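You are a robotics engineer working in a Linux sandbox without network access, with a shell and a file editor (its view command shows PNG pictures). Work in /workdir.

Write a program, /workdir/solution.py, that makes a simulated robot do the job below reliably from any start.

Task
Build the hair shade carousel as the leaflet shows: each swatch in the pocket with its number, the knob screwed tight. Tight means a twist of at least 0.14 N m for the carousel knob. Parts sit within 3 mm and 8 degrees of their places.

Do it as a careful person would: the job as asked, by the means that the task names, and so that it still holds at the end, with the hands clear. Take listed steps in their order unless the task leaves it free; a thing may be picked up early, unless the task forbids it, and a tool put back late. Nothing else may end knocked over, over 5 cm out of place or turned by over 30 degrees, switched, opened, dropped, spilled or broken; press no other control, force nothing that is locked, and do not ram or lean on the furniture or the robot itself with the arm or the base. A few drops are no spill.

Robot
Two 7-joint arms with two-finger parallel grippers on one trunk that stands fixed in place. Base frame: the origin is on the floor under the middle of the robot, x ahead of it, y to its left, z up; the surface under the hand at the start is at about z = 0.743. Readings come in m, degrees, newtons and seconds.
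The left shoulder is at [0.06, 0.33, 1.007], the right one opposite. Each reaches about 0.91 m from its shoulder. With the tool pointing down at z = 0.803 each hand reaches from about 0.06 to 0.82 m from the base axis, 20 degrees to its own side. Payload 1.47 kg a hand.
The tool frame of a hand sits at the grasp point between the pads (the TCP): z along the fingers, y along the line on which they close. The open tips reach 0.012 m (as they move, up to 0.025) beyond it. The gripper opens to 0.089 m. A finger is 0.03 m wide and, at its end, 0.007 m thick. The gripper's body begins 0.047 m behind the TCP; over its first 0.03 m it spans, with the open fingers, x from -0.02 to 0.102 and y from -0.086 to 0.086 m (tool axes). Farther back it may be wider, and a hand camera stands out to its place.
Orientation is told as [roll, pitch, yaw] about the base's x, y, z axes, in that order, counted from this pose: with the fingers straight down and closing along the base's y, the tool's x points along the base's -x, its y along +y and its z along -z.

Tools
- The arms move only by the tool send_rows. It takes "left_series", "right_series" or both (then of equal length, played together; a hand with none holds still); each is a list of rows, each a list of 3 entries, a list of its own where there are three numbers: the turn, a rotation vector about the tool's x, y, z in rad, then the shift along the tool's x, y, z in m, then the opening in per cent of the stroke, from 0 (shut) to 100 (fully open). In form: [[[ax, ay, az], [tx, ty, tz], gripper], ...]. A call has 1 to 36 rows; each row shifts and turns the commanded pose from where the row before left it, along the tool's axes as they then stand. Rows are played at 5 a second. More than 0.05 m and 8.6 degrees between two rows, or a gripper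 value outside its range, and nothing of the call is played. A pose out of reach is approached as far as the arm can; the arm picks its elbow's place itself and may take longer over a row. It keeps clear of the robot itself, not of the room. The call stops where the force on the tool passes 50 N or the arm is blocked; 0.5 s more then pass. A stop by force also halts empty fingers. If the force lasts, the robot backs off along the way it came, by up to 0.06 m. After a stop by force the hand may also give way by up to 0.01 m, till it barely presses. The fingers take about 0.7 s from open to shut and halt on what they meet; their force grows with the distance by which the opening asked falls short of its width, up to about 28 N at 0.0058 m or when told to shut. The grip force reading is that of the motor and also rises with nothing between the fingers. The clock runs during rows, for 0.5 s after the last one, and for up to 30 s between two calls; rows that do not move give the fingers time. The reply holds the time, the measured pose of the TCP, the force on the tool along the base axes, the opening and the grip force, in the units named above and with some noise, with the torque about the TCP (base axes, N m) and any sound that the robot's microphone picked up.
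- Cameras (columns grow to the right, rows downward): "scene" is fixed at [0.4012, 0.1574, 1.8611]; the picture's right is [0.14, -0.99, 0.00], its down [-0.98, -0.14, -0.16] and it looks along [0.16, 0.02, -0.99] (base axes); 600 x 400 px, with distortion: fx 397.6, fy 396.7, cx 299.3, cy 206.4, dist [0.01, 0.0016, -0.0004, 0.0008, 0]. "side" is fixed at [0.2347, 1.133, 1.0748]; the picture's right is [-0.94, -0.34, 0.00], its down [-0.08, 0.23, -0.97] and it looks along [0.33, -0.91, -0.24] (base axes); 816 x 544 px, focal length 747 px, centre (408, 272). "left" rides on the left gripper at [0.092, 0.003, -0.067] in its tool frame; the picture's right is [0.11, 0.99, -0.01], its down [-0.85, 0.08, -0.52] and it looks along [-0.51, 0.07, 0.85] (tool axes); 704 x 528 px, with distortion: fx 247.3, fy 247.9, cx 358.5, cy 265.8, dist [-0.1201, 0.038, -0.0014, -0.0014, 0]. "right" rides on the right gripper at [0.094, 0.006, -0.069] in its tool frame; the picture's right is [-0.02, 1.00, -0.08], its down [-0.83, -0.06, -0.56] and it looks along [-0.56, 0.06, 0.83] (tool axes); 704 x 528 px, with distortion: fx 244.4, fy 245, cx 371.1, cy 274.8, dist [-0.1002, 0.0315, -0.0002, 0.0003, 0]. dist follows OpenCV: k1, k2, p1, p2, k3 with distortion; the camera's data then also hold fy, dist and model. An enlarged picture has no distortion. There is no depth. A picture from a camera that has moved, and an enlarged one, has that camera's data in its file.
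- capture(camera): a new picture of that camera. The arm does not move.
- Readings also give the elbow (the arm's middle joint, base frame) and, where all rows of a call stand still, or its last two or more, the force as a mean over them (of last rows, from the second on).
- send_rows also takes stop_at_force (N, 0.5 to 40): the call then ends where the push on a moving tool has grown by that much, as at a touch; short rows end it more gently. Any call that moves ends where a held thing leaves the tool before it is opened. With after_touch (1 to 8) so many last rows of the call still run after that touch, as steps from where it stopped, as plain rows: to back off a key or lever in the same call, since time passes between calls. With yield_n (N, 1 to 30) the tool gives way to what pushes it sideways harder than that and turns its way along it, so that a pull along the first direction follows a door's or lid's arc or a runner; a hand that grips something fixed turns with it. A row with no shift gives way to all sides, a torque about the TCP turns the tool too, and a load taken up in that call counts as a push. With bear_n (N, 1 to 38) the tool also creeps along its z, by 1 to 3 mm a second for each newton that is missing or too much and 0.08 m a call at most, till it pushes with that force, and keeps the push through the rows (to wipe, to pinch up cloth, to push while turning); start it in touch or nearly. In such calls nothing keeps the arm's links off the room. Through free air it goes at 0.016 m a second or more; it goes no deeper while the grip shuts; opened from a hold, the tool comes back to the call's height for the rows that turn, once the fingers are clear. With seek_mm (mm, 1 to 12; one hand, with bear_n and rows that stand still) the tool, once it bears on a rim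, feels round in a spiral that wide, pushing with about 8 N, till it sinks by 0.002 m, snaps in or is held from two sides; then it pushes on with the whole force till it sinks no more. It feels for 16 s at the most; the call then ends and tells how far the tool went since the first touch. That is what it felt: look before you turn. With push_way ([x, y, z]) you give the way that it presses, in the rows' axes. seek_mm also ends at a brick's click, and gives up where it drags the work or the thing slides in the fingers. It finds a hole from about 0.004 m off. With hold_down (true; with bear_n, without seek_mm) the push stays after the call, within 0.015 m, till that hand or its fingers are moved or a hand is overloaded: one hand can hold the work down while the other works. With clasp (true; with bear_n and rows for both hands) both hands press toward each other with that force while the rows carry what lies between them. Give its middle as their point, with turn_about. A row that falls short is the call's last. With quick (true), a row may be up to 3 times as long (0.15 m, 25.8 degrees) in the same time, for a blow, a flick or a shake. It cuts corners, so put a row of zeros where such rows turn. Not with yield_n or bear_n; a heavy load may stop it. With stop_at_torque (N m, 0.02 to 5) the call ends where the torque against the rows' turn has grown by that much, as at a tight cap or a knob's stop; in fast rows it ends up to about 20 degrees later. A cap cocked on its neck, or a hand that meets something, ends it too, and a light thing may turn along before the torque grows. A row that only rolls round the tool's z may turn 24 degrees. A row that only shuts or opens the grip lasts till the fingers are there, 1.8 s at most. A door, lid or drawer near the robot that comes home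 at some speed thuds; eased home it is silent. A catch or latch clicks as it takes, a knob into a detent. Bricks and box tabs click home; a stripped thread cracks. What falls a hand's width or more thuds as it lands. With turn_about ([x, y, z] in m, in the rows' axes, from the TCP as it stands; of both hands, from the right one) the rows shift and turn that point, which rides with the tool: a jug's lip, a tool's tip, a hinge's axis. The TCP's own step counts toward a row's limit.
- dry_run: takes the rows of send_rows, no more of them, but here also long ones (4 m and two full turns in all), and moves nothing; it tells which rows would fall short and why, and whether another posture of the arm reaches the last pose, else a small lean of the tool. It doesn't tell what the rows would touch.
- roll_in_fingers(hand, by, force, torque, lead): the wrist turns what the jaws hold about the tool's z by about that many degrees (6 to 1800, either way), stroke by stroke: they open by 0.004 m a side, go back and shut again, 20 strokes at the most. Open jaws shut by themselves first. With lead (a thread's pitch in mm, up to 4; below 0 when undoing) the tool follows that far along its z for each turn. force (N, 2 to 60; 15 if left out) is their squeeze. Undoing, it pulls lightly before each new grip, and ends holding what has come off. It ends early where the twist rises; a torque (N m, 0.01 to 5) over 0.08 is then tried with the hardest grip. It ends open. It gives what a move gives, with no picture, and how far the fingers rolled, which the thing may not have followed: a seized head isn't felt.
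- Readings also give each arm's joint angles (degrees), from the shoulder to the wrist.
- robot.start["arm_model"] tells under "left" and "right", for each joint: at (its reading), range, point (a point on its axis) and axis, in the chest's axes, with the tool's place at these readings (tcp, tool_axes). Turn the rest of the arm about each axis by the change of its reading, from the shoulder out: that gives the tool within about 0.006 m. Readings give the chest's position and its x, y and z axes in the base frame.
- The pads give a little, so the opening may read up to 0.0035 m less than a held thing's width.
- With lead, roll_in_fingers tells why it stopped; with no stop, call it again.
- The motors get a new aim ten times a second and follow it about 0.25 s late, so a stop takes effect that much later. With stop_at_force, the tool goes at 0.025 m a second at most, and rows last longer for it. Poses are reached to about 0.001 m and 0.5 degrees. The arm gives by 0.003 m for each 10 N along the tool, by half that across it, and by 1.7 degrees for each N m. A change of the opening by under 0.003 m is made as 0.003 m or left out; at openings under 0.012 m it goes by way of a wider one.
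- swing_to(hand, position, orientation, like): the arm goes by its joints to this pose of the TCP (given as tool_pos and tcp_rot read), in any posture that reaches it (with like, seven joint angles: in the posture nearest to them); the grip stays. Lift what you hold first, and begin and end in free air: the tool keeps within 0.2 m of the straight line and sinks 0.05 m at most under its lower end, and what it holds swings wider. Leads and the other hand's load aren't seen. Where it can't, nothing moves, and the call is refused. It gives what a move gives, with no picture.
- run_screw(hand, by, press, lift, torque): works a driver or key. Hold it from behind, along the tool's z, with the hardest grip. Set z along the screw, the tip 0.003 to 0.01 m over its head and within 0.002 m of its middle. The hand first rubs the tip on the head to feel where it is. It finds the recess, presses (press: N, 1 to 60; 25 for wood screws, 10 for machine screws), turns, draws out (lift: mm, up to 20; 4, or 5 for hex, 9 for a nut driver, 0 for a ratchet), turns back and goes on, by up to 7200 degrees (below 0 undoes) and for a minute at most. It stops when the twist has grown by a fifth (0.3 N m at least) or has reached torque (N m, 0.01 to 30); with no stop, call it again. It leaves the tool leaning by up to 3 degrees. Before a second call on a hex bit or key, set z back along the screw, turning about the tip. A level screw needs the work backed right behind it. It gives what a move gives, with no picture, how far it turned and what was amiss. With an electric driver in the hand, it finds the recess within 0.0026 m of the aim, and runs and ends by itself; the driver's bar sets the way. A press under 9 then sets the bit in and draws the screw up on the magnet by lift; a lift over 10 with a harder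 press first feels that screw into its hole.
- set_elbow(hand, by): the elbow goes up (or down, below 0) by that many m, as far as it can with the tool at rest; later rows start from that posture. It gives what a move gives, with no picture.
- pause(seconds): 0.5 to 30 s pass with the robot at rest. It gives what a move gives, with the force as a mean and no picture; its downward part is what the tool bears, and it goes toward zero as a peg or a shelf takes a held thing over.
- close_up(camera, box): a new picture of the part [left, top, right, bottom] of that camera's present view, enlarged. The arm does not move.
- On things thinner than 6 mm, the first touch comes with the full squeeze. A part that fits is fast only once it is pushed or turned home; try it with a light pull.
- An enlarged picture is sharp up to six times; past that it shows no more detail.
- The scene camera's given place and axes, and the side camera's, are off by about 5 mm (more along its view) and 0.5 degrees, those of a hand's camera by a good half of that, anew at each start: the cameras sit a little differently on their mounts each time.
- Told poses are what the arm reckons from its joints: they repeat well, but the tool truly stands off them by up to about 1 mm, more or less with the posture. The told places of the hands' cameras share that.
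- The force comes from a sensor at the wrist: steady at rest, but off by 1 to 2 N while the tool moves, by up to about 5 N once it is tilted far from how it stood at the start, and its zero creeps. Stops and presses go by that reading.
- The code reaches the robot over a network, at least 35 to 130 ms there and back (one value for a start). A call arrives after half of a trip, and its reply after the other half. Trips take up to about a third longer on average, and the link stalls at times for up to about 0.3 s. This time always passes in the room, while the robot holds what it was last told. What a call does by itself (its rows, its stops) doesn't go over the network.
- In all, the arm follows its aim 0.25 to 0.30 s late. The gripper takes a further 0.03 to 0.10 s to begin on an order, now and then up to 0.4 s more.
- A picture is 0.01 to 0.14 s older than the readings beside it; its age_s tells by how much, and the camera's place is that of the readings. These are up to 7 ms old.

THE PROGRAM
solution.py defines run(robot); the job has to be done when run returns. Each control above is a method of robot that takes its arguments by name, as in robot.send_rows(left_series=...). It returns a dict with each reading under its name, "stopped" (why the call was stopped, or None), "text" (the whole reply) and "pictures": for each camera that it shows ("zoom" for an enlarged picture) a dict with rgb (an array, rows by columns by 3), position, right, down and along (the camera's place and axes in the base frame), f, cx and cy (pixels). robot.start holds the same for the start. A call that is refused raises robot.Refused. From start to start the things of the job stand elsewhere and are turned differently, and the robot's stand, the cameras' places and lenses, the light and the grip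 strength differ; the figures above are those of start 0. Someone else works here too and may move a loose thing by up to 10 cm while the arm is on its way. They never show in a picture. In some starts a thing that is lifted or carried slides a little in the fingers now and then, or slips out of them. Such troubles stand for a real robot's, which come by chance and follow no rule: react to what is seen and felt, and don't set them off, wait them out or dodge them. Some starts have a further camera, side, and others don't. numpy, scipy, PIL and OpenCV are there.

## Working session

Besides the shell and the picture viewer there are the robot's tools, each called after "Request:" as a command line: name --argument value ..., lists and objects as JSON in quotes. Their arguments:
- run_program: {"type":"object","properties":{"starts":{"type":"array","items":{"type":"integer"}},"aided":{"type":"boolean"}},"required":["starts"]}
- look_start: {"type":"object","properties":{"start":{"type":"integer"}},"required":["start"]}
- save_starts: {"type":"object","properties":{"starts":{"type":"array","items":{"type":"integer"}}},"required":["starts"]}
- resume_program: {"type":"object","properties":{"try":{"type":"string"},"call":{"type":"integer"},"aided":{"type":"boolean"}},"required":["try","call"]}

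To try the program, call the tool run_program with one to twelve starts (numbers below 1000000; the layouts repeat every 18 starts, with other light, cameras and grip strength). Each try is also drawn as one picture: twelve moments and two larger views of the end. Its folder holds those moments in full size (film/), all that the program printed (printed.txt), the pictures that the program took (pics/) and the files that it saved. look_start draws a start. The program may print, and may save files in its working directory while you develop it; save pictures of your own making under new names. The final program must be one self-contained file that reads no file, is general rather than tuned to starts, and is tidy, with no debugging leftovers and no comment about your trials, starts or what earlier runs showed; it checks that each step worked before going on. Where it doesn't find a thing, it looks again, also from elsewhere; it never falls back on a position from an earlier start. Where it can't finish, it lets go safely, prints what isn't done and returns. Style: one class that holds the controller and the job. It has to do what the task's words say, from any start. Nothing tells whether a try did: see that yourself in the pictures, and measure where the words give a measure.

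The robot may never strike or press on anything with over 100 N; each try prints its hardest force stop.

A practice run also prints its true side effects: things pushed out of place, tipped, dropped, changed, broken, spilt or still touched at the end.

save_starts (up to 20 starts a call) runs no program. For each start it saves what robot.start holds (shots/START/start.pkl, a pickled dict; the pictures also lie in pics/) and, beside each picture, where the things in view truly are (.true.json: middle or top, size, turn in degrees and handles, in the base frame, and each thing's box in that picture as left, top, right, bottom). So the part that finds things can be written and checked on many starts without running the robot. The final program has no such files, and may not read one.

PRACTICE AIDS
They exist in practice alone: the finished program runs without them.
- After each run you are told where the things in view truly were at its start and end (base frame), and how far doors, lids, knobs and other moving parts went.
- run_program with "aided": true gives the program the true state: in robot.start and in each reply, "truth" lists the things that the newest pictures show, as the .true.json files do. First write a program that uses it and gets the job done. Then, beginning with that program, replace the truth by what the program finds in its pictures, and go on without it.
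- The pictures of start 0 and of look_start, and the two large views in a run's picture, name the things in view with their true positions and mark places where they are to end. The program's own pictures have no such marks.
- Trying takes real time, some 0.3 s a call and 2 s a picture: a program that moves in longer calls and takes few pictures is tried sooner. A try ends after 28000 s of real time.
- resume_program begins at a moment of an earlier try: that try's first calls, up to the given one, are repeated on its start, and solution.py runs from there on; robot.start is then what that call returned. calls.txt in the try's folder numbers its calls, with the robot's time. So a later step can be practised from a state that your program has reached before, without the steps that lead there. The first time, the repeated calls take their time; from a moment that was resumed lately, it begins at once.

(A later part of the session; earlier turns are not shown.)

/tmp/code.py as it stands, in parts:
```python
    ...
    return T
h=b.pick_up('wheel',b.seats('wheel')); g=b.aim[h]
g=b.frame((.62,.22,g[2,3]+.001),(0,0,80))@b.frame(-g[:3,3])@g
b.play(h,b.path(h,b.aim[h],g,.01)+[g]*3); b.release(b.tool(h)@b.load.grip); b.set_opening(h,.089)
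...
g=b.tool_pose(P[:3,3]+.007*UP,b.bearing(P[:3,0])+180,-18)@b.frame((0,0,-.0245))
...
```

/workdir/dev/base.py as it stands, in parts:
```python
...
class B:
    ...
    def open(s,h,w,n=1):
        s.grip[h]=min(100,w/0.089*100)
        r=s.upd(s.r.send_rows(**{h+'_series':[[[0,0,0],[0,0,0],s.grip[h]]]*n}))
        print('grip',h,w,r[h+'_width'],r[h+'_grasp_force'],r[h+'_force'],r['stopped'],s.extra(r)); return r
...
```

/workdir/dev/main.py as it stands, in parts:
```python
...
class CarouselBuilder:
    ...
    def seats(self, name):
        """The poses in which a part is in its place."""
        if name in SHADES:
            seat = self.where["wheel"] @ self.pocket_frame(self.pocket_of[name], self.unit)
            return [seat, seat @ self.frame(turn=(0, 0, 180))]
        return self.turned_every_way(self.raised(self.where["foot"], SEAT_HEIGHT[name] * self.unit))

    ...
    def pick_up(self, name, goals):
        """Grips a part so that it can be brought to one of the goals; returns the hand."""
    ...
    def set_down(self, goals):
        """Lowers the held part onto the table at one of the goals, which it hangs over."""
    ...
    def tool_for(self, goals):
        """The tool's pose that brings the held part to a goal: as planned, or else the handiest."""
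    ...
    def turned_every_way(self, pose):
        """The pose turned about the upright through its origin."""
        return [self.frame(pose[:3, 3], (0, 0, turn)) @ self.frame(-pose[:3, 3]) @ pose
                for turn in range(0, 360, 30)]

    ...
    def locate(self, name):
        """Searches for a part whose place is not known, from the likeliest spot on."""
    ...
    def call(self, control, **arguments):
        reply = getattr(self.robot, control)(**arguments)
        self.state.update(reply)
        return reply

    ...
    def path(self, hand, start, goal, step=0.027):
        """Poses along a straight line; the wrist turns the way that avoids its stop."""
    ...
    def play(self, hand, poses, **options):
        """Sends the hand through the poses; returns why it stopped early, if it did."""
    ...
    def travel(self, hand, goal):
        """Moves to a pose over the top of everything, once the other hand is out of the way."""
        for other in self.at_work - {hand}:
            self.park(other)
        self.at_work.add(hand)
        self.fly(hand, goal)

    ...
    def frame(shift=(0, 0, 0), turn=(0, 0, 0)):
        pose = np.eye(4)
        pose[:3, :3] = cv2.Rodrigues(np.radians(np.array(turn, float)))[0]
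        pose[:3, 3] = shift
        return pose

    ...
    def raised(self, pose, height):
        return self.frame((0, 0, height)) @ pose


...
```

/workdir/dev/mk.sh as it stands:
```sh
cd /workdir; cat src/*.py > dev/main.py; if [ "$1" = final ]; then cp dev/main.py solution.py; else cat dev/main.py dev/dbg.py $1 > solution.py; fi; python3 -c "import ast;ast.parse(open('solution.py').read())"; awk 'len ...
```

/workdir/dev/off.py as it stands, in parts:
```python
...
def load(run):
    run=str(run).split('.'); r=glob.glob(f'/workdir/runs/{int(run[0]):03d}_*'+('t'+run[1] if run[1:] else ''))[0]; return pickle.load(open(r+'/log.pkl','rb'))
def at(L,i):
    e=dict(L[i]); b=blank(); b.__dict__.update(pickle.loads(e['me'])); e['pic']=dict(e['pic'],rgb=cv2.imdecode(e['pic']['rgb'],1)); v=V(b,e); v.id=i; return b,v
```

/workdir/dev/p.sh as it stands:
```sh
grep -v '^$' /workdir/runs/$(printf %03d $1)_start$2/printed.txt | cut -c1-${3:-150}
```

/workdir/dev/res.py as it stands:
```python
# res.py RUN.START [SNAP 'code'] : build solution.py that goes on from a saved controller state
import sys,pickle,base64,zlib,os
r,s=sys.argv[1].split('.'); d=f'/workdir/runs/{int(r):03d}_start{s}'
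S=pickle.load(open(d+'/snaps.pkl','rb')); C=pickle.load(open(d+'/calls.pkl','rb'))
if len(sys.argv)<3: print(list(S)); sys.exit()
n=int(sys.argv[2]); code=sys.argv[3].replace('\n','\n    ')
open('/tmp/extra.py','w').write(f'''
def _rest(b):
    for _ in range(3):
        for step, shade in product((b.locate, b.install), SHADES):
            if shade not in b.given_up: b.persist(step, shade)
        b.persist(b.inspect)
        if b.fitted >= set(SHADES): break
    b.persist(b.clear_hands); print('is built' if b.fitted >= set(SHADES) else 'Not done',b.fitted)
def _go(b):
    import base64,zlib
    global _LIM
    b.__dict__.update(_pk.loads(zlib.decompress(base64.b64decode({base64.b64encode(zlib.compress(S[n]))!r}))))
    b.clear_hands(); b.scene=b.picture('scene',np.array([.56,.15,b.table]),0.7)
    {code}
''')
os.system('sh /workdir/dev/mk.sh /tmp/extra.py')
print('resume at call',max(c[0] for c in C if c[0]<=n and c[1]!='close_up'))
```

```bash
cd /workdir; python3 - <<'E'
s=open('/tmp/code.py').read()
s=s.replace("h=b.pick_up('wheel'","""b.locate('knob'); G=b.turned_every_way(b.frame((.38,.42,b.table))); h=b.pick_up('knob',G); b.travel(h,b.raised(b.tool_for(G),.025)); b.set_down(G)
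h=b.pick_up('wheel'""")
s=s.replace("g=b.frame((.62,.22,g[2,3]+.001),(0,0,80))@b.frame(-g[:3,3])@g","""g=b.frame((.68,.42,g[2,3]+.003),(0,0,80))@b.frame(-g[:3,3])@g
b.play(h,b.path(h,b.aim[h],g,.01)); g=b.frame((-.06,-.2,0))@g""")
open('/tmp/code.py','w').write(s)
E
python3 dev/res.py 26.27 166 "$(cat /tmp/code.py)"
```

```text
1682 dev/main.py
resume at call 165
```

Request:
resume_program --try "026_start27" --call 165 --aided true

```text
start 27: the program ran to its end; ended at 599 s after 78 calls; force stops 1, the hardest at 53 N; side effects: shade left is still touched; shade left was pushed out of place; picture: runs/030_start27/film.png
truly, at the start (base frame, m): carousel foot middle [0.7, 0.193, 0.778], turned -160.0 degrees; bearing ring middle [0.567, 0.515, 0.745], turned 125.0 degrees; shade wheel middle [0.717, 0.488, 0.758], turned 131.0 degrees; black hair swatch middle [0.688, -0.236, 0.783], turned 82.0 degrees; brown hair swatch middle [0.627, -0.173, 0.783], turned 82.0 degrees; purple hair swatch middle [0.749, -0.18, 0.783], turned -99.0 degrees; red hair swatch middle [0.749, -0.298, 0.783], turned 82.0 degrees; orange hair swatch middle [0.527, -0.211, 0.783], turned 76.0 degrees; gold hair swatch middle [0.571, -0.085, 0.783], turned -100.0 degrees; beige hair swatch middle [0.676, -0.134, 0.783], turned 68.0 degrees; cream hair swatch middle [0.605, -0.303, 0.783], turned 68.0 degrees; carousel knob middle [0.611, 0.405, 0.751], turned -68.0 degrees; swatch tray middle [0.66, -0.205, 0.744], turned -98.0 degrees
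truly, at the end (base frame, m): carousel foot middle [0.409, 0.12, 0.778], turned -154.0 degrees; bearing ring middle [0.41, 0.12, 0.766], turned 66.0 degrees; shade wheel middle [0.62, 0.232, 0.758], turned -158.0 degrees; black hair swatch middle [0.688, -0.236, 0.783], turned 82.0 degrees; brown hair swatch middle [0.627, -0.173, 0.783], turned 82.0 degrees; purple hair swatch middle [0.749, -0.18, 0.783], turned -99.0 degrees; red hair swatch middle [0.749, -0.298, 0.783], turned 82.0 degrees; orange hair swatch middle [0.527, -0.211, 0.783], turned 76.0 degrees; gold hair swatch middle [0.571, -0.085, 0.783], turned -100.0 degrees; beige hair swatch middle [0.676, -0.134, 0.783], turned 68.0 degrees; cream hair swatch middle [0.605, -0.303, 0.783], turned 68.0 degrees; carousel knob middle [0.38, 0.42, 0.746], turned -67.0 degrees; carousel tray middle [0.613, 0.197, 0.741], turned -12.0 degrees; swatch tray middle [0.66, -0.205, 0.744], turned -98.0 degrees; shade carousel leaflet middle [1.0, 0.121, 0.867], turned -91.0 degrees
```

```bash
cd /workdir; sh dev/p.sh 30 27 200 | grep -v fit
```

```text
  plan knob left spin 0 lean 0 [ 0.   0.  28.7]
  lower 15 left 0.0 F [0.1, 0.5, -0.7] w 0.0699
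  lower 20 left 0.0 F [0.0, 0.5, -0.6] w 0.0447
  lower 24 left 0.0 F [-0.3, 0.5, -1.3] w 0.0328
  lower 28 left 20.1 F [0.0, 0.4, -0.3] w 0.0328
  plan wheel left spin 0 lean 0 [-0.  0. 37.]
  lower 33 left 0.0 F [0.1, 0.6, -0.5] w 0.0705
  lower 38 left 0.0 F [0.0, 0.5, -0.5] w 0.0484
slid 51 0.8904 [0.1, 0.5, -0.3] 0.0889 1.0491 [-0.4, 0.3, -0.3] [([0.62, 0.225, 0.758], 0, -159.0), ([0.612, 0.19, 0.741], 0, -13.0)]
  lower 55 left 0.0 F [0.2, 0.8, -0.5] w 0.0395
  lower 57 left 0.0 F [0.1, 0.5, -0.5] w 0.0395
pocket 59 0.7778 [1.0, -0.3, -0.6] 0.0255 1.0491 [0.0, 0.2, -0.3] [([0.62, 0.225, 0.758], 0, -159.0), ([0.612, 0.19, 0.741], 0, -13.0)]
[619.4 104.7 740. ] [642.6 162.9 746.5] True
  lower 63 left 10.8 F [-0.9, -0.6, 0.6] w 0.0
touch 64 0.7776 [0.4, 0.2, -0.6] 0.0255 0.7625 [-0.9, -0.6, 0.6] [([0.62, 0.225, 0.758], 0, -159.0), ([0.612, 0.19, 0.741], 0, -13.0)]
press 66 0.7777 [3.6, 0.2, -0.6] 0.0255 0.7621 [-22.4, -15.6, 38.0] [([0.62, 0.225, 0.758], 0, -159.0), ([0.612, 0.19, 0.741], 0, -13.0)]
0.004 68 0.7778 [8.1, -0.2, -6.5] 0.0255 0.7621 [-22.9, -16.0, 38.3] [([0.62, 0.225, 0.758], 0, -159.0), ([0.612, 0.19, 0.741], 0, -13.0)]
0.008 70 0.7777 [11.8, 5.9, -12.0] 0.0255 0.7619 [-13.4, -6.0, 36.2] [([0.62, 0.232, 0.758], 0, -158.0), ([0.613, 0.197, 0.741], 0, -12.0)]
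0.012 72 0.778 [12.5, 5.2, -15.8] 0.0255 0.7619 [-13.2, -5.8, 35.7] [([0.62, 0.232, 0.758], 0, -158.0), ([0.613, 0.197, 0.741], 0, -12.0)]
0.016 74 0.7794 [16.1, 4.5, -21.8] 0.0255 0.7622 [-14.2, -6.5, 36.6] [([0.62, 0.232, 0.759], 0, -158.0), ([0.613, 0.197, 0.742], 0, -12.0)]
0.02 76 0.7833 [16.2, 4.3, -26.0] 0.0255 0.7635 [-15.7, -7.5, 38.5] [([0.62, 0.231, 0.763], 1, -158.0), ([0.613, 0.197, 0.745], 2, -12.0)]
  stop 77 stopped in row 4 (right hand): the force on the tool passed its limit at 53 N (the reading
0.024 78 0.7908 [0.5, 0.0, 0.1] 0.0 0.7621 [-2.0, -0.7, 1.3] [([0.62, 0.232, 0.758], 1, -158.0), ([0.613, 0.197, 0.741], 0, -12.0)]
```

```bash
cd /workdir; python3 - <<'E'
import pickle
C=pickle.load(open('/workdir/runs/030_start27/calls.pkl','rb'))
for n,c,a,r in C:
    if n>=59:
        print(n,[(t['tilt'],t['foot_top_z']) for t in r.get('truth') or [] if t['name'] in('shade wheel','carousel tray')], r.get('left_force'), r.get('left_moment'), r.get('heard'))
E
cd dev; python3 - <<'E'
from off import *
L,F=load('26.27'); ims=[]
for i in (2,3,4,5,6,7):
    b,v=at(L,i); ims.append(v.image[:,:,::-1].astype(np.uint8))
cv2.imwrite('../v/a.png',np.vstack([np.hstack(ims[:3]),np.hstack(ims[3:])]))
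E
```

```text
59 [(0, [0.74, 0.776]), (0, [0.735, 0.747])] None None None
60 [(0, [0.74, 0.776]), (0, [0.735, 0.747])] [1.0, -0.4, 0.1] [-0.08, 0.21, 0.09] None
61 [(0, [0.739, 0.776]), (0, [0.735, 0.747])] [0.5, -0.1, 0.0] [-0.09, 0.28, 0.05] None
62 [(0, [0.739, 0.776]), (0, [0.735, 0.747])] [0.4, 0.4, -0.5] [-0.32, -0.13, 0.02] None
63 [(0, [0.739, 0.776]), (0, [0.735, 0.747])] [0.4, 0.2, -0.6] [-0.14, -0.28, 0.18] None
64 [(0, [0.739, 0.776]), (0, [0.735, 0.747])] None None None
65 [(0, [0.739, 0.776]), (0, [0.735, 0.747])] [3.6, 0.2, -0.6] [-0.03, -0.08, 0.28] None
66 [(0, [0.739, 0.776]), (0, [0.735, 0.747])] None None None
67 [(0, [0.739, 0.776]), (0, [0.735, 0.747])] [8.1, -0.2, -6.5] [-0.06, -0.09, 0.25] None
68 [(0, [0.739, 0.776]), (0, [0.735, 0.747])] None None None
69 [(0, [0.739, 0.776]), (0, [0.735, 0.747])] [11.8, 5.9, -12.0] [-0.03, 0.09, 0.16] None
70 [(0, [0.739, 0.776]), (0, [0.735, 0.747])] None None None
71 [(0, [0.739, 0.777]), (0, [0.735, 0.747])] [12.5, 5.2, -15.8] [0.0, 0.09, 0.18] None
72 [(0, [0.739, 0.777]), (0, [0.735, 0.747])] None None None
73 [(0, [0.741, 0.778]), (0, [0.735, 0.749])] [16.1, 4.5, -21.8] [0.12, -0.11, 0.23] None
74 [(0, [0.741, 0.778]), (0, [0.735, 0.749])] None None None
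75 [(1, [0.742, 0.784]), (2, [0.735, 0.755])] [16.2, 4.3, -26.0] [0.11, -0.18, 0.24] None
76 [(1, [0.742, 0.784]), (2, [0.735, 0.755])] None None None
77 [(1, [0.739, 0.778]), (0, [0.735, 0.747])] [0.5, 0.0, 0.1] [-0.05, 0.04, -0.01] None
78 [(1, [0.739, 0.778]), (0, [0.735, 0.747])] None None None
```

View /workdir/v/a.png

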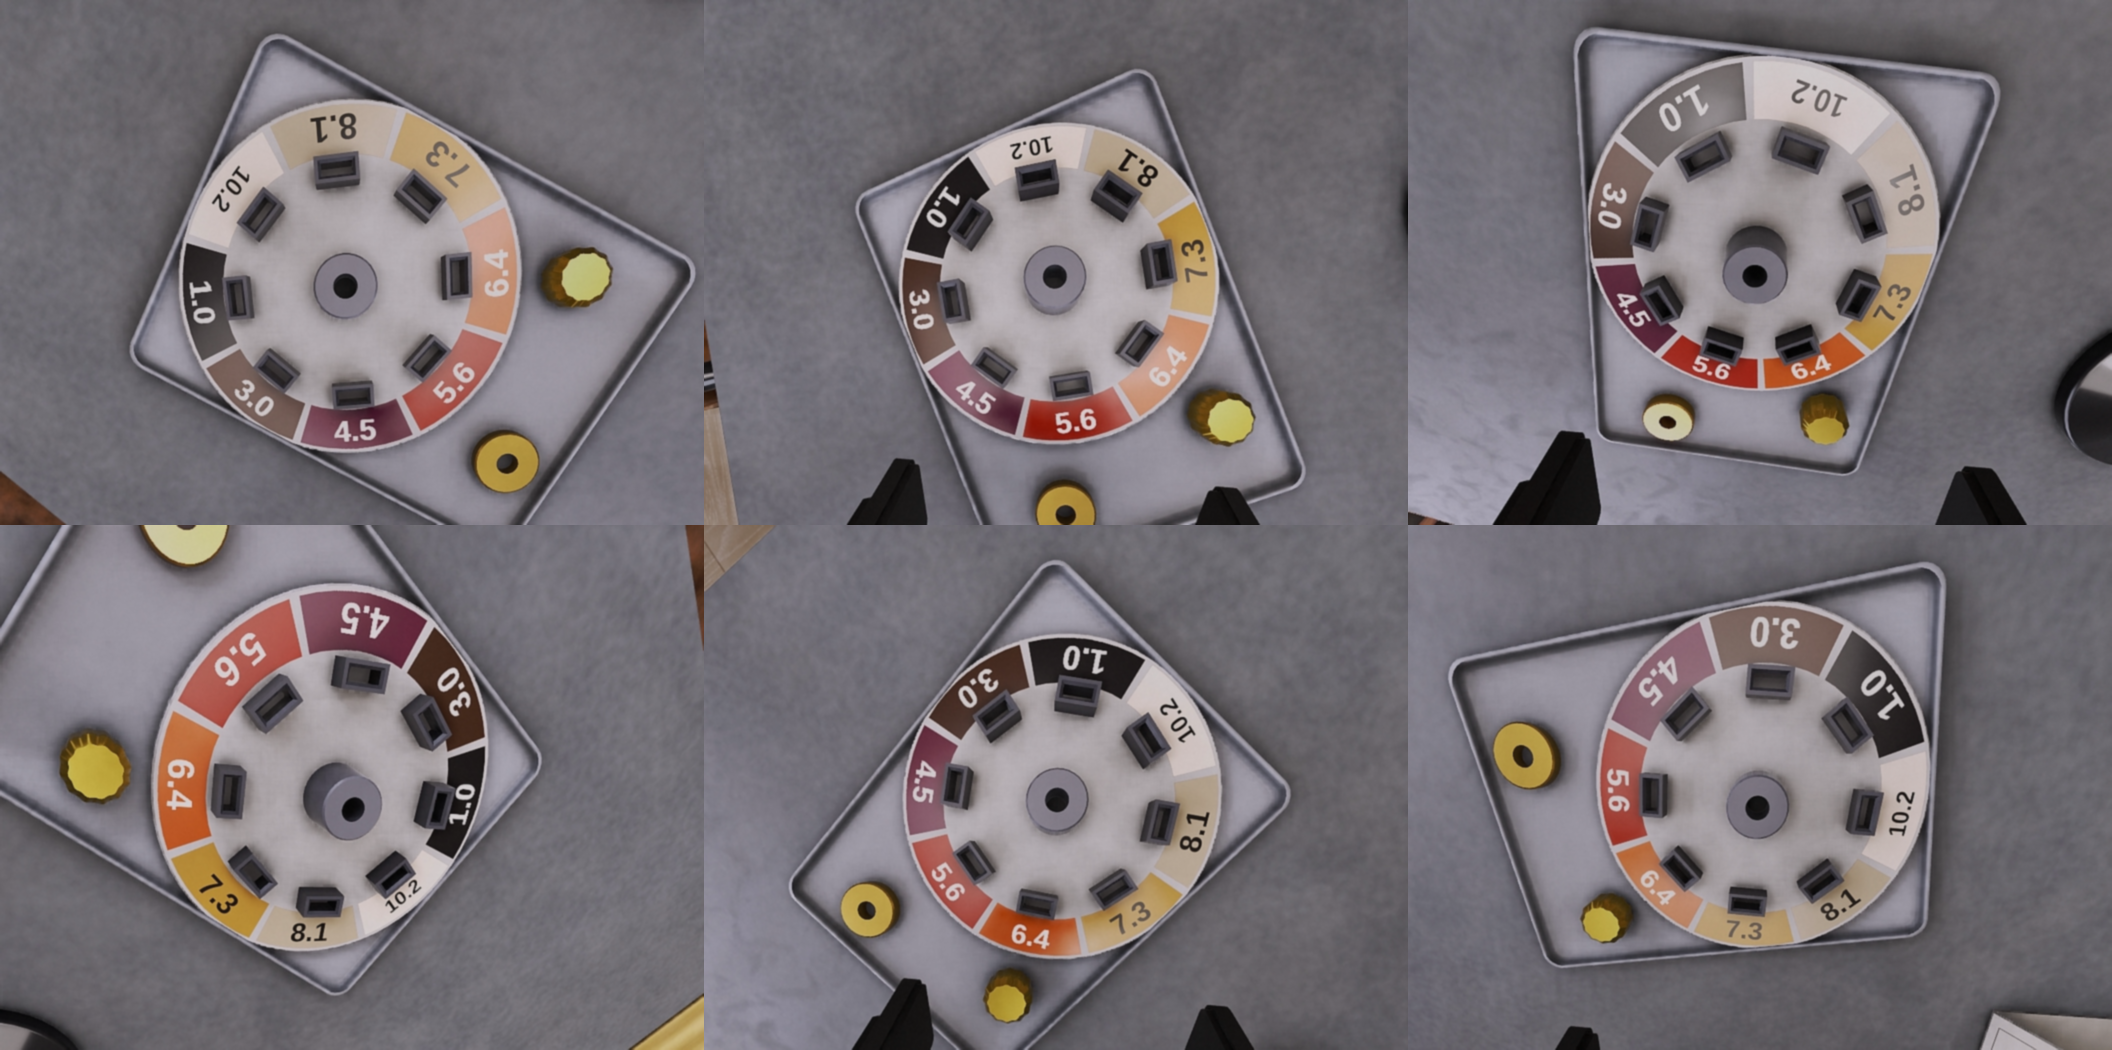

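```bash
cd /workdir; cat > /tmp/code.py <<'E'
def show(tag):
    m=b.last.get('left_mean force')
    b.call('close_up',camera='left',box=[0,0,704,528])
    T={t['name']:t for t in b.last.get('truth') or []}
    print(tag,b.state['left_tool_pos'][2],m,b.state['left_width'],[(T[k]['tilt'],T[k]['foot_top_z']) for k in('shade wheel','carousel tray') if k in T])
    return m
h=b.pick_up('wheel',b.seats('wheel')); g=b.aim[h]; show('grip')
b.play(h,b.path(h,g,b.raised(g,.013),.003)+[b.raised(g,.013)]*3); show('up')
for i in range(30):
    b.call('pause',seconds=30)
    if i%2 and show(30*i+30)[2]>-5: break
E
python3 dev/res.py 26.27 166 "$(cat /tmp/code.py)"
```

```text
1682 dev/main.py
resume at call 165
```

Request:
resume_program --try "026_start27" --call 165 --aided true

```text
start 27: the program ran to its end; ended at 1009 s after 45 calls; force stops 0; side effects: shade wheel is still touched; picture: runs/031_start27/film.png
truly, at the start (base frame, m): carousel foot middle [0.7, 0.193, 0.778], turned -160.0 degrees; bearing ring middle [0.567, 0.515, 0.745], turned 125.0 degrees; shade wheel middle [0.717, 0.488, 0.758], turned 131.0 degrees; black hair swatch middle [0.688, -0.236, 0.783], turned 82.0 degrees; brown hair swatch middle [0.627, -0.173, 0.783], turned 82.0 degrees; purple hair swatch middle [0.749, -0.18, 0.783], turned -99.0 degrees; red hair swatch middle [0.749, -0.298, 0.783], turned 82.0 degrees; orange hair swatch middle [0.527, -0.211, 0.783], turned 76.0 degrees; gold hair swatch middle [0.571, -0.085, 0.783], turned -100.0 degrees; beige hair swatch middle [0.676, -0.134, 0.783], turned 68.0 degrees; cream hair swatch middle [0.605, -0.303, 0.783], turned 68.0 degrees; carousel knob middle [0.611, 0.405, 0.751], turned -68.0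 degrees; swatch tray middle [0.66, -0.205, 0.744], turned -98.0 degrees
truly, at the end (base frame, m): carousel foot middle [0.409, 0.12, 0.778], turned -154.0 degrees; bearing ring middle [0.41, 0.12, 0.766], turned 66.0 degrees; shade wheel middle [0.718, 0.489, 0.772], turned 131.0 degrees; black hair swatch middle [0.688, -0.236, 0.783], turned 82.0 degrees; brown hair swatch middle [0.627, -0.173, 0.783], turned 82.0 degrees; purple hair swatch middle [0.749, -0.18, 0.783], turned -99.0 degrees; red hair swatch middle [0.749, -0.298, 0.783], turned 82.0 degrees; orange hair swatch middle [0.527, -0.211, 0.783], turned 76.0 degrees; gold hair swatch middle [0.571, -0.085, 0.783], turned -100.0 degrees; beige hair swatch middle [0.676, -0.134, 0.783], turned 68.0 degrees; cream hair swatch middle [0.605, -0.303, 0.783], turned 68.0 degrees; carousel knob middle [0.61, 0.407, 0.751], turned -69.0 degrees; carousel tray middle [0.682, 0.484, 0.741], turned -82.0 degrees
```

```bash
cd /workdir; sh dev/p.sh 31 27 200 | grep -v fit
```

```text
  plan wheel left spin 0 lean 0 [-0.  0. 37.]
  lower 8 left 0.0 F [0.0, 0.4, -0.5] w 0.0699
  lower 13 left 0.0 F [-0.1, 0.4, -0.6] w 0.0481
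grip 0.7773 [-0.15, 0.53, -0.57] 0.0369 [(0, [0.74, 0.776]), (0, [0.735, 0.747])]
up 0.7907 [0.18, 0.26, -7.25] 0.0369 [(4, [0.742, 0.8]), (4, [0.735, 0.769])]
60 0.7904 [0.19, 0.38, -7.36] 0.0369 [(3, [0.744, 0.798]), (4, [0.735, 0.767])]
120 0.7903 [0.67, 0.27, -7.01] 0.0369 [(3, [0.745, 0.796]), (3, [0.735, 0.765])]
180 0.7903 [0.46, 0.79, -7.03] 0.0369 [(3, [0.745, 0.796]), (3, [0.735, 0.763])]
240 0.7903 [0.24, 0.7, -6.94] 0.0369 [(3, [0.746, 0.795]), (3, [0.735, 0.762])]
300 0.7903 [0.1, 0.56, -6.96] 0.0369 [(2, [0.747, 0.794]), (2, [0.735, 0.76])]
360 0.7903 [0.42, 0.59, -6.84] 0.0369 [(2, [0.748, 0.793]), (2, [0.735, 0.759])]
420 0.7905 [0.59, 0.92, -7.09] 0.0369 [(2, [0.748, 0.793]), (2, [0.735, 0.757])]
480 0.7917 [0.88, 0.67, -5.26] 0.0369 [(1, [0.751, 0.793]), (0, [0.735, 0.747])]
540 0.7917 [1.12, 0.9, -3.65] 0.0369 [(1, [0.751, 0.793]), (0, [0.735, 0.747])]
```

```bash
cd /workdir && wc -l src/*.py && cat src/0_head.py | cut -c1-160 | head -120 && cat src/1_job.py
```

```text
  136 src/0_head.py
  228 src/1_job.py
  299 src/2_handle.py
  336 src/3_find.py
  167 src/5_motion.py
  289 src/6_measure.py
  227 src/7_shapes.py
 1682 total
"""Builds the hair shade carousel: ring, wheel and knob on the post, then the eight swatches.

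Poses are 4 x 4 matrices, lengths are in metres and angles in degrees. The parts are described in
model units (about a millimetre; their true length is measured on the wheel), with the origin in
the middle of the underside and z up. A swatch's labels face along its x and -x.
"""
from itertools import islice, product
from types import SimpleNamespace

import cv2
import numpy as np
from numpy.lib.stride_tricks import sliding_window_view
from numpy.linalg import inv, norm
from scipy import ndimage
from scipy.optimize import linear_sum_assignment
from scipy.spatial import KDTree
from scipy.spatial.transform import Rotation

HANDS = ("left", "right")
SHOULDER = {"left": np.array([0.06, 0.33, 1.007]), "right": np.array([0.06, -0.33, 1.007])}
PARKED = {"left": (0.28, 0.64, 1.05), "right": (0.28, -0.64, 1.05)}
PARKED_JOINTS = (-55, -19, 0, 123, 0, 76, 0)
UPPER_ARM, FOREARM, WRIST_OFFSET, HAND_LENGTH = 0.298, 0.351, 0.076, 0.247
STROKE = 0.089
EMPTY_GRIP = 0.003
MAX_SPIN = 150
MAX_LEAN = 53
UP = np.array([0, 0, 1.0])
WORK_AREA = ((0.22, 0.90), (-0.55, 0.85))
BUILDING_SITE = (0.41, 0.12)            # where both hands reach well from above
LAY_BY = (0.39, -0.12)                  # where they can also lean far over
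ROUGH_TABLE_HEIGHT = 0.743
TRAY_FLOOR = 0.0045

# The gripper as boxes (low corner, high corner) in its tool frame. A finger's y counts from the
# face of its pad.
FINGER_BOXES = (
    ((-0.016, 0, -0.015), (0.016, 0.007, 0.025)),
    ((-0.008, 0, -0.015), (0.008, 0.0145, 0.017)),
    ((-0.015, 0, -0.034), (0.015, 0.0175, -0.015)),
    ((-0.0095, 0, -0.034), (0.0095, 0.025, -0.024)),
    ((-0.0095, 0, -0.042), (0.0095, 0.036, -0.034)),
    ((-0.0095, 0, -0.060), (0.0095, 0.052, -0.042)),
)
BODY_BOXES = (
    ((-0.026, -0.052, -0.077), (0.026, 0.052, -0.049)),
    ((-0.045, -0.060, -0.250), (0.045, 0.060, -0.070)),
    ((0.045, -0.030, -0.110), (0.106, 0.030, -0.055)),
    ((-0.125, -0.060, -0.310), (0.125, 0.060, -0.200)),
)

# The swatches in the order of the leaflet.
SHADES = ("1.0", "3.0", "4.5", "5.6", "6.4", "7.3", "8.1", "10.2")

# Round parts as (radius, height) from the underside to the top.
PROFILES = {
    "foot": ((61.3, 0), (61.3, 11.6), (20, 24)),
    "post": ((5.96, 24), (5.96, 67)),
    "stud": ((4.09, 67), (4.09, 79.4), (2.9, 80.6)),
    "ring": ((17.5, 0), (18.7, 1), (18.7, 9.3), (17.5, 10.3)),
    "disc": ((100, 0), (100, 6.2)),
    "hub": ((17.0, 6.2), (17.0, 32.8), (15.8, 34)),
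    "knob": ((9, 0), (15.6, 4), (15.6, 16.5), (14.2, 20), (12, 22.6)),
}
ROUND_PARTS = {"foot": ("foot", "post", "stud"), "ring": ("ring",), "wheel": ("disc", "hub"),
               "knob": ("knob",)}
BRASS = ("ring", "knob")
BORE_RADIUS = 6.25
POST_TOP = 80.6
SEAT_HEIGHT = {"ring": 24, "wheel": 34, "knob": 69}
DISC_TOP = 6.2
POCKET_RADIUS = 62.0
POCKET_BOX = ((-6.85, -12.0, 0), (6.85, 12.0, 13.6))
SWATCH_BOXES = (
    ((-2.7, -8.0, 0), (2.7, 8.0, 14.7)),
    ((-4.7, -11.35, 14.7), (4.7, 11.35, 35.55)),
    ((-3.5, -10.5, 35.55), (3.5, 10.5, 50)),
    ((-4.2, -12.8, 50), (4.2, 12.8, 70)),
    ((-3.0, -9.0, 70), (3.0, 9.0, 82)),
)
LABEL_CENTRE = (4.95, 0, 25)
LABEL_HALF_SIZE = (10.0, 7.04)

# How a fallen part may lie: the step between the ways it points, its tilts and its own spins.
ATTITUDES = {
    "foot": (90, (8,), (0,)),
    "ring": (30, (25, 55, 90), (0,)),
    "wheel": (60, (12, 26), range(0, 45, 5)),
    "knob": (30, (25, 60, 90, 120, 175), (0,)),
    "swatch": (15, (25, 50, 70, 90, 110), range(0, 180, 20)),
}
# Where a fallen part can be held: how far along its axis, how far the pads may reach under the
# axis there, and how poor a hold it is.
HOLDS = {
    "foot": ((55, 6, 0),),
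    "ring": ((5, 10, 0),),
    "wheel": ((24, 10, 0),),
    "knob": ((11, 8, 0), (6, 5, 1)),
    "swatch": ((28, 4.7, 0), (60, 4.7, 0.5), (33, 4.7, 0.5), (53, 4.7, 1), (67, 4.7, 1)),
}

# The printed numbers: (size, baseline) where they differ from the usual, and the outline of each
# character in tenths of a model unit, ink on the right-hand side.
TYPESETTING = {"4.5": (1, -4.17), "10.2": (0.718, -3.02)}
USUAL_TYPESETTING = (1, -4.33)
GLYPHS = {
    ".": "10,4 9,6 9,20 12,21 26,20 27,19 26,4",
    "0": "33,1 27,2 20,5 15,10 10,16 7,26 6,34 5,56 8,73 11,80 14,85 23,91 29,92 38,93 45,92 "
         "51,89 56,85 59,80 64,66 65,55 66,41 62,23 59,15 56,10 47,3 39,1 | 34,14 41,16 44,19 "
         "47,26 48,40 48,59 46,71 42,78 36,80 31,79 26,76 23,66 22,55 22,34 24,23 28,17",
    "1": "9,3 8,5 8,13 9,15 27,16 30,18 30,73 29,75 27,75 9,65 8,67 9,76 30,91 46,91 47,89 47,19 "
         "48,17 50,16 66,15 67,14 67,4 65,3",
    "2": "5,4 3,6 3,13 7,22 15,32 40,55 44,62 46,68 45,73 43,76 40,79 35,80 27,79 20,69 7,70 "
         "5,71 5,73 7,80 14,87 19,91 26,93 39,94 50,91 57,85 61,79 63,70 62,60 54,48 28,24 26,19 "
         "29,16 63,16 65,13 64,5 63,3",
    "3": "29,2 20,4 11,9 6,15 3,24 6,26 19,27 26,17 33,14 40,15 46,18 48,26 48,32 46,36 40,40 "
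         "27,42 25,44 25,52 26,54 38,55 44,60 46,66 46,73 41,79 33,80 26,77 20,69 7,70 5,70 5,72 "
         "9,82 17,89 29,93 41,93 49,91 54,88 59,84 62,78 64,68 62,61 58,55 50,50 49,49 50,47 "
         "58,44 63,38 66,31 66,22 62,12 54,5 43,2",
    "4": "44,3 42,5 42,18 41,21 4,22 2,23 2,34 38,90 41,91 56,91 58,90 58,37 61,34 68,34 70,33 "

TIGHT_TWIST = 0.14
AIMED_TWIST = 0.23
THREAD_PITCH = 0.00125
ATTEMPTS = 10

# How far off a guess may be in a fit: three shifts and three turns.
SLIDING = (0.004, 0.004, 0.0006, 0.1, 0.1, 8)
STANDING = (0.004, 0.004, 0.005, 0.1, 0.1, 8)
LOOSE = (0.005, 0.005, 0.005, 10, 10, 10)

# Stands for a hand camera: distance, the wrist's spin, and the slant of the view ahead and aside.
FROM_ABOVE = ((0.3, 0, 0, 0), (0.25, 0, 20, 0), (0.3, 60, -5, 0), (0.3, 0, 35, 0), (0.3, 0, -20, 0))
CLOSE_BY = ((0.22, 0, 0, 0), (0.22, 0, 30, 0), (0.22, 0, 10, 30), (0.22, 0, 10, -30))
ALL_ROUND = ((0.28, 0, 39, 0), (0.3, 0, 25, 36), (0.3, 0, -14, 43), (0.25, 0, -33, 0),
             (0.25, 0, 0, 0), (0.3, 0, -14, -43), (0.3, 0, 25, -36))
EVERY_SPIN = ((0.3, -70, 3, 0), (0.19, -30, 13, 0), (0.24, 0, -24, 0), (0.34, 0, 28, 0),
              (0.19, 35, 8, 0), (0.24, 75, -7, 0), (0.24, 125, -27, 0))


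class CarouselBuilder:
    """Controls the robot and does the job."""

    def __init__(self, robot):
        self.robot = robot
        self.state = dict(robot.start)
        self.aim = {hand: self.tool(hand) for hand in HANDS}
        self.opening = dict.fromkeys(HANDS, STROKE)
        self.at_work = set(HANDS)
        self.load = None                    # the held part: hand, name, grip and planned end pose
        self.unit = 0.001                   # the length of a model unit
        self.table = ROUGH_TABLE_HEIGHT
        self.mount = {}                     # the measured error of each hand camera's mount
        self.where = {}                     # the measured pose of each part at rest
        self.last_seen = {}                 # where a part went missing
        self.given_up = set()               # the parts that no search has found
        self.fitted = set()                 # the parts that have been seen in their places
        self.tried = []                     # where the hand was in grips that came to nothing
        self.pocket_of = {}                 # the wheel's pocket for each shade
        self.twist = 0.0                    # the twist that the knob has been felt to bear
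        self.idle_twist = 0.0               # what the wrist read before the last grip
        self.scene = None                   # the scene camera's last picture
        self.templates = self.number_templates()
        self.lens = {camera: self.view_of(camera, robot.start["pictures"][camera])
                     for camera in ("scene", *HANDS)}
        for hand in HANDS:
            self.lens[hand].pose = inv(self.tool(hand)) @ self.lens[hand].pose

    # ------------------------------------------------------------------ the job

    def build(self):
        """Follows the leaflet step by step and tells what is left undone."""
        steps = [(self.size_up, "wheel"), (self.set_out, "foot"), (self.install, "ring"),
                 (self.install, "wheel"), (self.screw_on, "knob")]
        if all(self.persist(*step) for step in steps):
            self.persist(self.calibrate_other_hand)
            for _ in range(3):
                for step, shade in product((self.locate, self.install), SHADES):
                    if shade not in self.given_up:
                        self.persist(step, shade)
                self.persist(self.inspect)
                if self.fitted >= set(SHADES):
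                    break
        self.persist(self.clear_hands)
        undone = [f"{self.title(name)} is not in its place" for name in (*SEAT_HEIGHT, *SHADES)
                  if name not in self.fitted]
        if self.twist < TIGHT_TWIST:
            undone.append("the knob is not tight")
        print("Not done: " + "; ".join(undone) if undone else
              f"The carousel is built; the knob bore a twist of {self.twist:.2f} N m.")

    def persist(self, step, *parts):
        """Tries a step until it works, each time from fresh looks; tells whether it did."""
        self.tried = []
        for attempt in range(ATTEMPTS):
            try:
                self.let_go()
                if attempt and "foot" in self.where:
                    self.find_carousel(self.working_hand())
                step(*parts)
                return True
            except (RuntimeError, self.robot.Refused) as trouble:
                print(f"Setback: {trouble}")
                for name in parts:
                    self.forget(name)
            except LookupError as trouble:
                print(f"Setback: {trouble}")
                self.given_up.update(parts)
                break
        return False

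    def size_up(self, wheel):
        """Measures the wheel, which gives the size of all parts, and reads its numbers."""
        self.locate(wheel)
        self.table = self.where[wheel][2, 3] - TRAY_FLOOR

    def set_out(self, foot):
        """Stands the foot on bare table where both hands reach all round it."""
        self.locate(foot)
        start, site = self.where[foot][:3, 3], self.bare_spot(BUILDING_SITE, 0.14, [foot])
        if norm(start - site) > 0.03 or self.tilt_of(self.where[foot]) > 1:
            goals = self.turned_every_way(self.frame(site))
            way_is_free = self.room_at(np.linspace(start, site, 20), [foot]).min() > 0.05
            hand = self.pick_up(foot, goals)
            if way_is_free:
                self.go(hand, self.raised(self.aim[hand], 0.022), 0.006)
                self.go(hand, self.raised(self.tool_for(goals), 0.022))
            else:
                self.travel(hand, self.raised(self.tool_for(goals), 0.022))
            self.set_down(goals)
            self.measure(foot, hand)
        self.table = self.where[foot][2, 3]

    def install(self, name):
        """Fetches a part and puts it in its place, until it is seen to sit there."""
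        for _ in range(6):
            self.locate(name)
            if name in self.fitted or self.is_seated(name):
                self.fitted.add(name)
                return
            if not (self.is_handy(name) and self.plan_grip(name, self.seats(name))):
                self.stand_up(name)
                continue
            hand = self.pick_up(name, self.seats(name))
            self.insert()
            self.set_opening(hand, 0.07)
            if name != "wheel":
                self.sight_carousel(hand)
            if name in BRASS:
                self.measure(name, hand)
            else:
                self.look_again(name, hand, LOOSE)
        raise RuntimeError(f"{self.title(name)} has not gone home")

    def screw_on(self, knob):
        """Runs the knob down its thread stroke by stroke, then turns it on until it is tight."""
        self.install(knob)
        hand = self.nearer_hand(self.where["foot"][:3, 3])
        for _ in range(14):
            grip = self.take_knob(hand, 115)
            stroke = [grip @ self.frame((0, 0, THREAD_PITCH * turn / 360), (0, 0, turn))
                      for turn in range(10, 241, 10)]
            stopped = self.play(hand, stroke, stop_at_torque=0.1, bear_n=4)
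            self.aim[hand] = self.tool(hand)
            self.set_opening(hand, self.open_width(knob))
            if stopped:
                break
            sunk = min(THREAD_PITCH * 240 / 360, self.height_over_seat(knob))
            self.where[knob] = self.raised(self.where[knob], -sunk)
        self.take_knob(hand, 45)
        twist = self.twist_home(hand)
        self.set_opening(hand, self.open_width(knob))
        self.measure(knob, hand)
        self.find_carousel(hand)
        if self.height_over_seat(knob) > 0.003:
            raise RuntimeError("the knob has not run down its thread")
        self.twist = max(self.twist, twist)
        if self.twist < 1.25 * TIGHT_TWIST:
            raise RuntimeError(f"the knob bore only {twist:.2f} N m")

    def take_knob(self, hand, spin):
        """Grips the knob on the post with the wrist wound to the given spin."""
        place = self.apply(self.where["foot"], (0, 0, POST_TOP * self.unit))
        place[2] = self.where["knob"][2, 3] + 0.005 + self.tip_length(self.grip_width("knob"))
        grip = self.tool_pose(place, self.outward(hand, place) + spin)
        if norm(self.aim[hand][:3, 3] - place) > 0.01:
            self.travel(hand, self.raised(grip, 0.03))
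            self.set_opening(hand, self.open_width("knob"))
            if self.lower(hand, grip, 6, 0.004) > 0.003:
                raise RuntimeError("the fingers do not get round the knob")
        self.go(hand, grip)
        self.close_on("knob", hand)
        return self.aim[hand]

    def twist_home(self, hand):
        """Turns the gripped knob in small steps; returns the greatest twist felt at rest."""
        twists = [0.0]
        while len(twists) < 40 and twists[-1] < AIMED_TWIST:
            self.play(hand, [self.aim[hand] @ self.frame(turn=(0, 0, 3))] * 3)
            twists.append(self.state[f"{hand}_moment"][2] - self.idle_twist)
        return max(twists)

    def calibrate_other_hand(self):
        for hand in set(HANDS) - self.mount.keys():
            self.calibrate(hand)

    def inspect(self):
        """Looks the finished carousel over; a swatch that does not show counts as missing."""
        hand = self.working_hand()
        self.sight_carousel(hand)
        unseen = self.fitted & set(SHADES)
        centre = self.apply(self.where["wheel"], (0, 0, 30 * self.unit))
        for view in self.views(hand, centre, 0.075, ALL_ROUND + CLOSE_BY):
            unseen = {shade for shade in unseen
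                      if self.track(shade, self.where[shade], view, SLIDING, 0.003) is None}
            if not unseen:
                return
        for shade in unseen:
            self.forget(shade)

    def clear_hands(self):
        for hand in sorted(self.at_work):
            self.park(hand)

    def seats(self, name):
        """The poses in which a part is in its place."""
        if name in SHADES:
            seat = self.where["wheel"] @ self.pocket_frame(self.pocket_of[name], self.unit)
            return [seat, seat @ self.frame(turn=(0, 0, 180))]
        return self.turned_every_way(self.raised(self.where["foot"], SEAT_HEIGHT[name] * self.unit))

    def is_seated(self, name):
        """Whether a part's measured pose is its place.

        The knob need only stand on its thread. The wheel hides the foot, but nowhere else than on
        the post can it be level at its height.
        """
        miss = inv(self.seats(name)[0]) @ self.where[name]
        highest = {"knob": 0.002 + 10 * self.unit, "ring": 0.006}.get(name, 0.004)
        return ((name == "wheel" or norm(miss[:2, 3]) < 0.003) and self.tilt_of(miss) < 7
                and -0.004 < miss[2, 3] < highest)

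    def height_over_seat(self, name):
        return self.where[name][2, 3] - self.seats(name)[0][2, 3]

    @staticmethod
    def title(name):
        return f"swatch {name}" if name in SHADES else f"the {name}"
```

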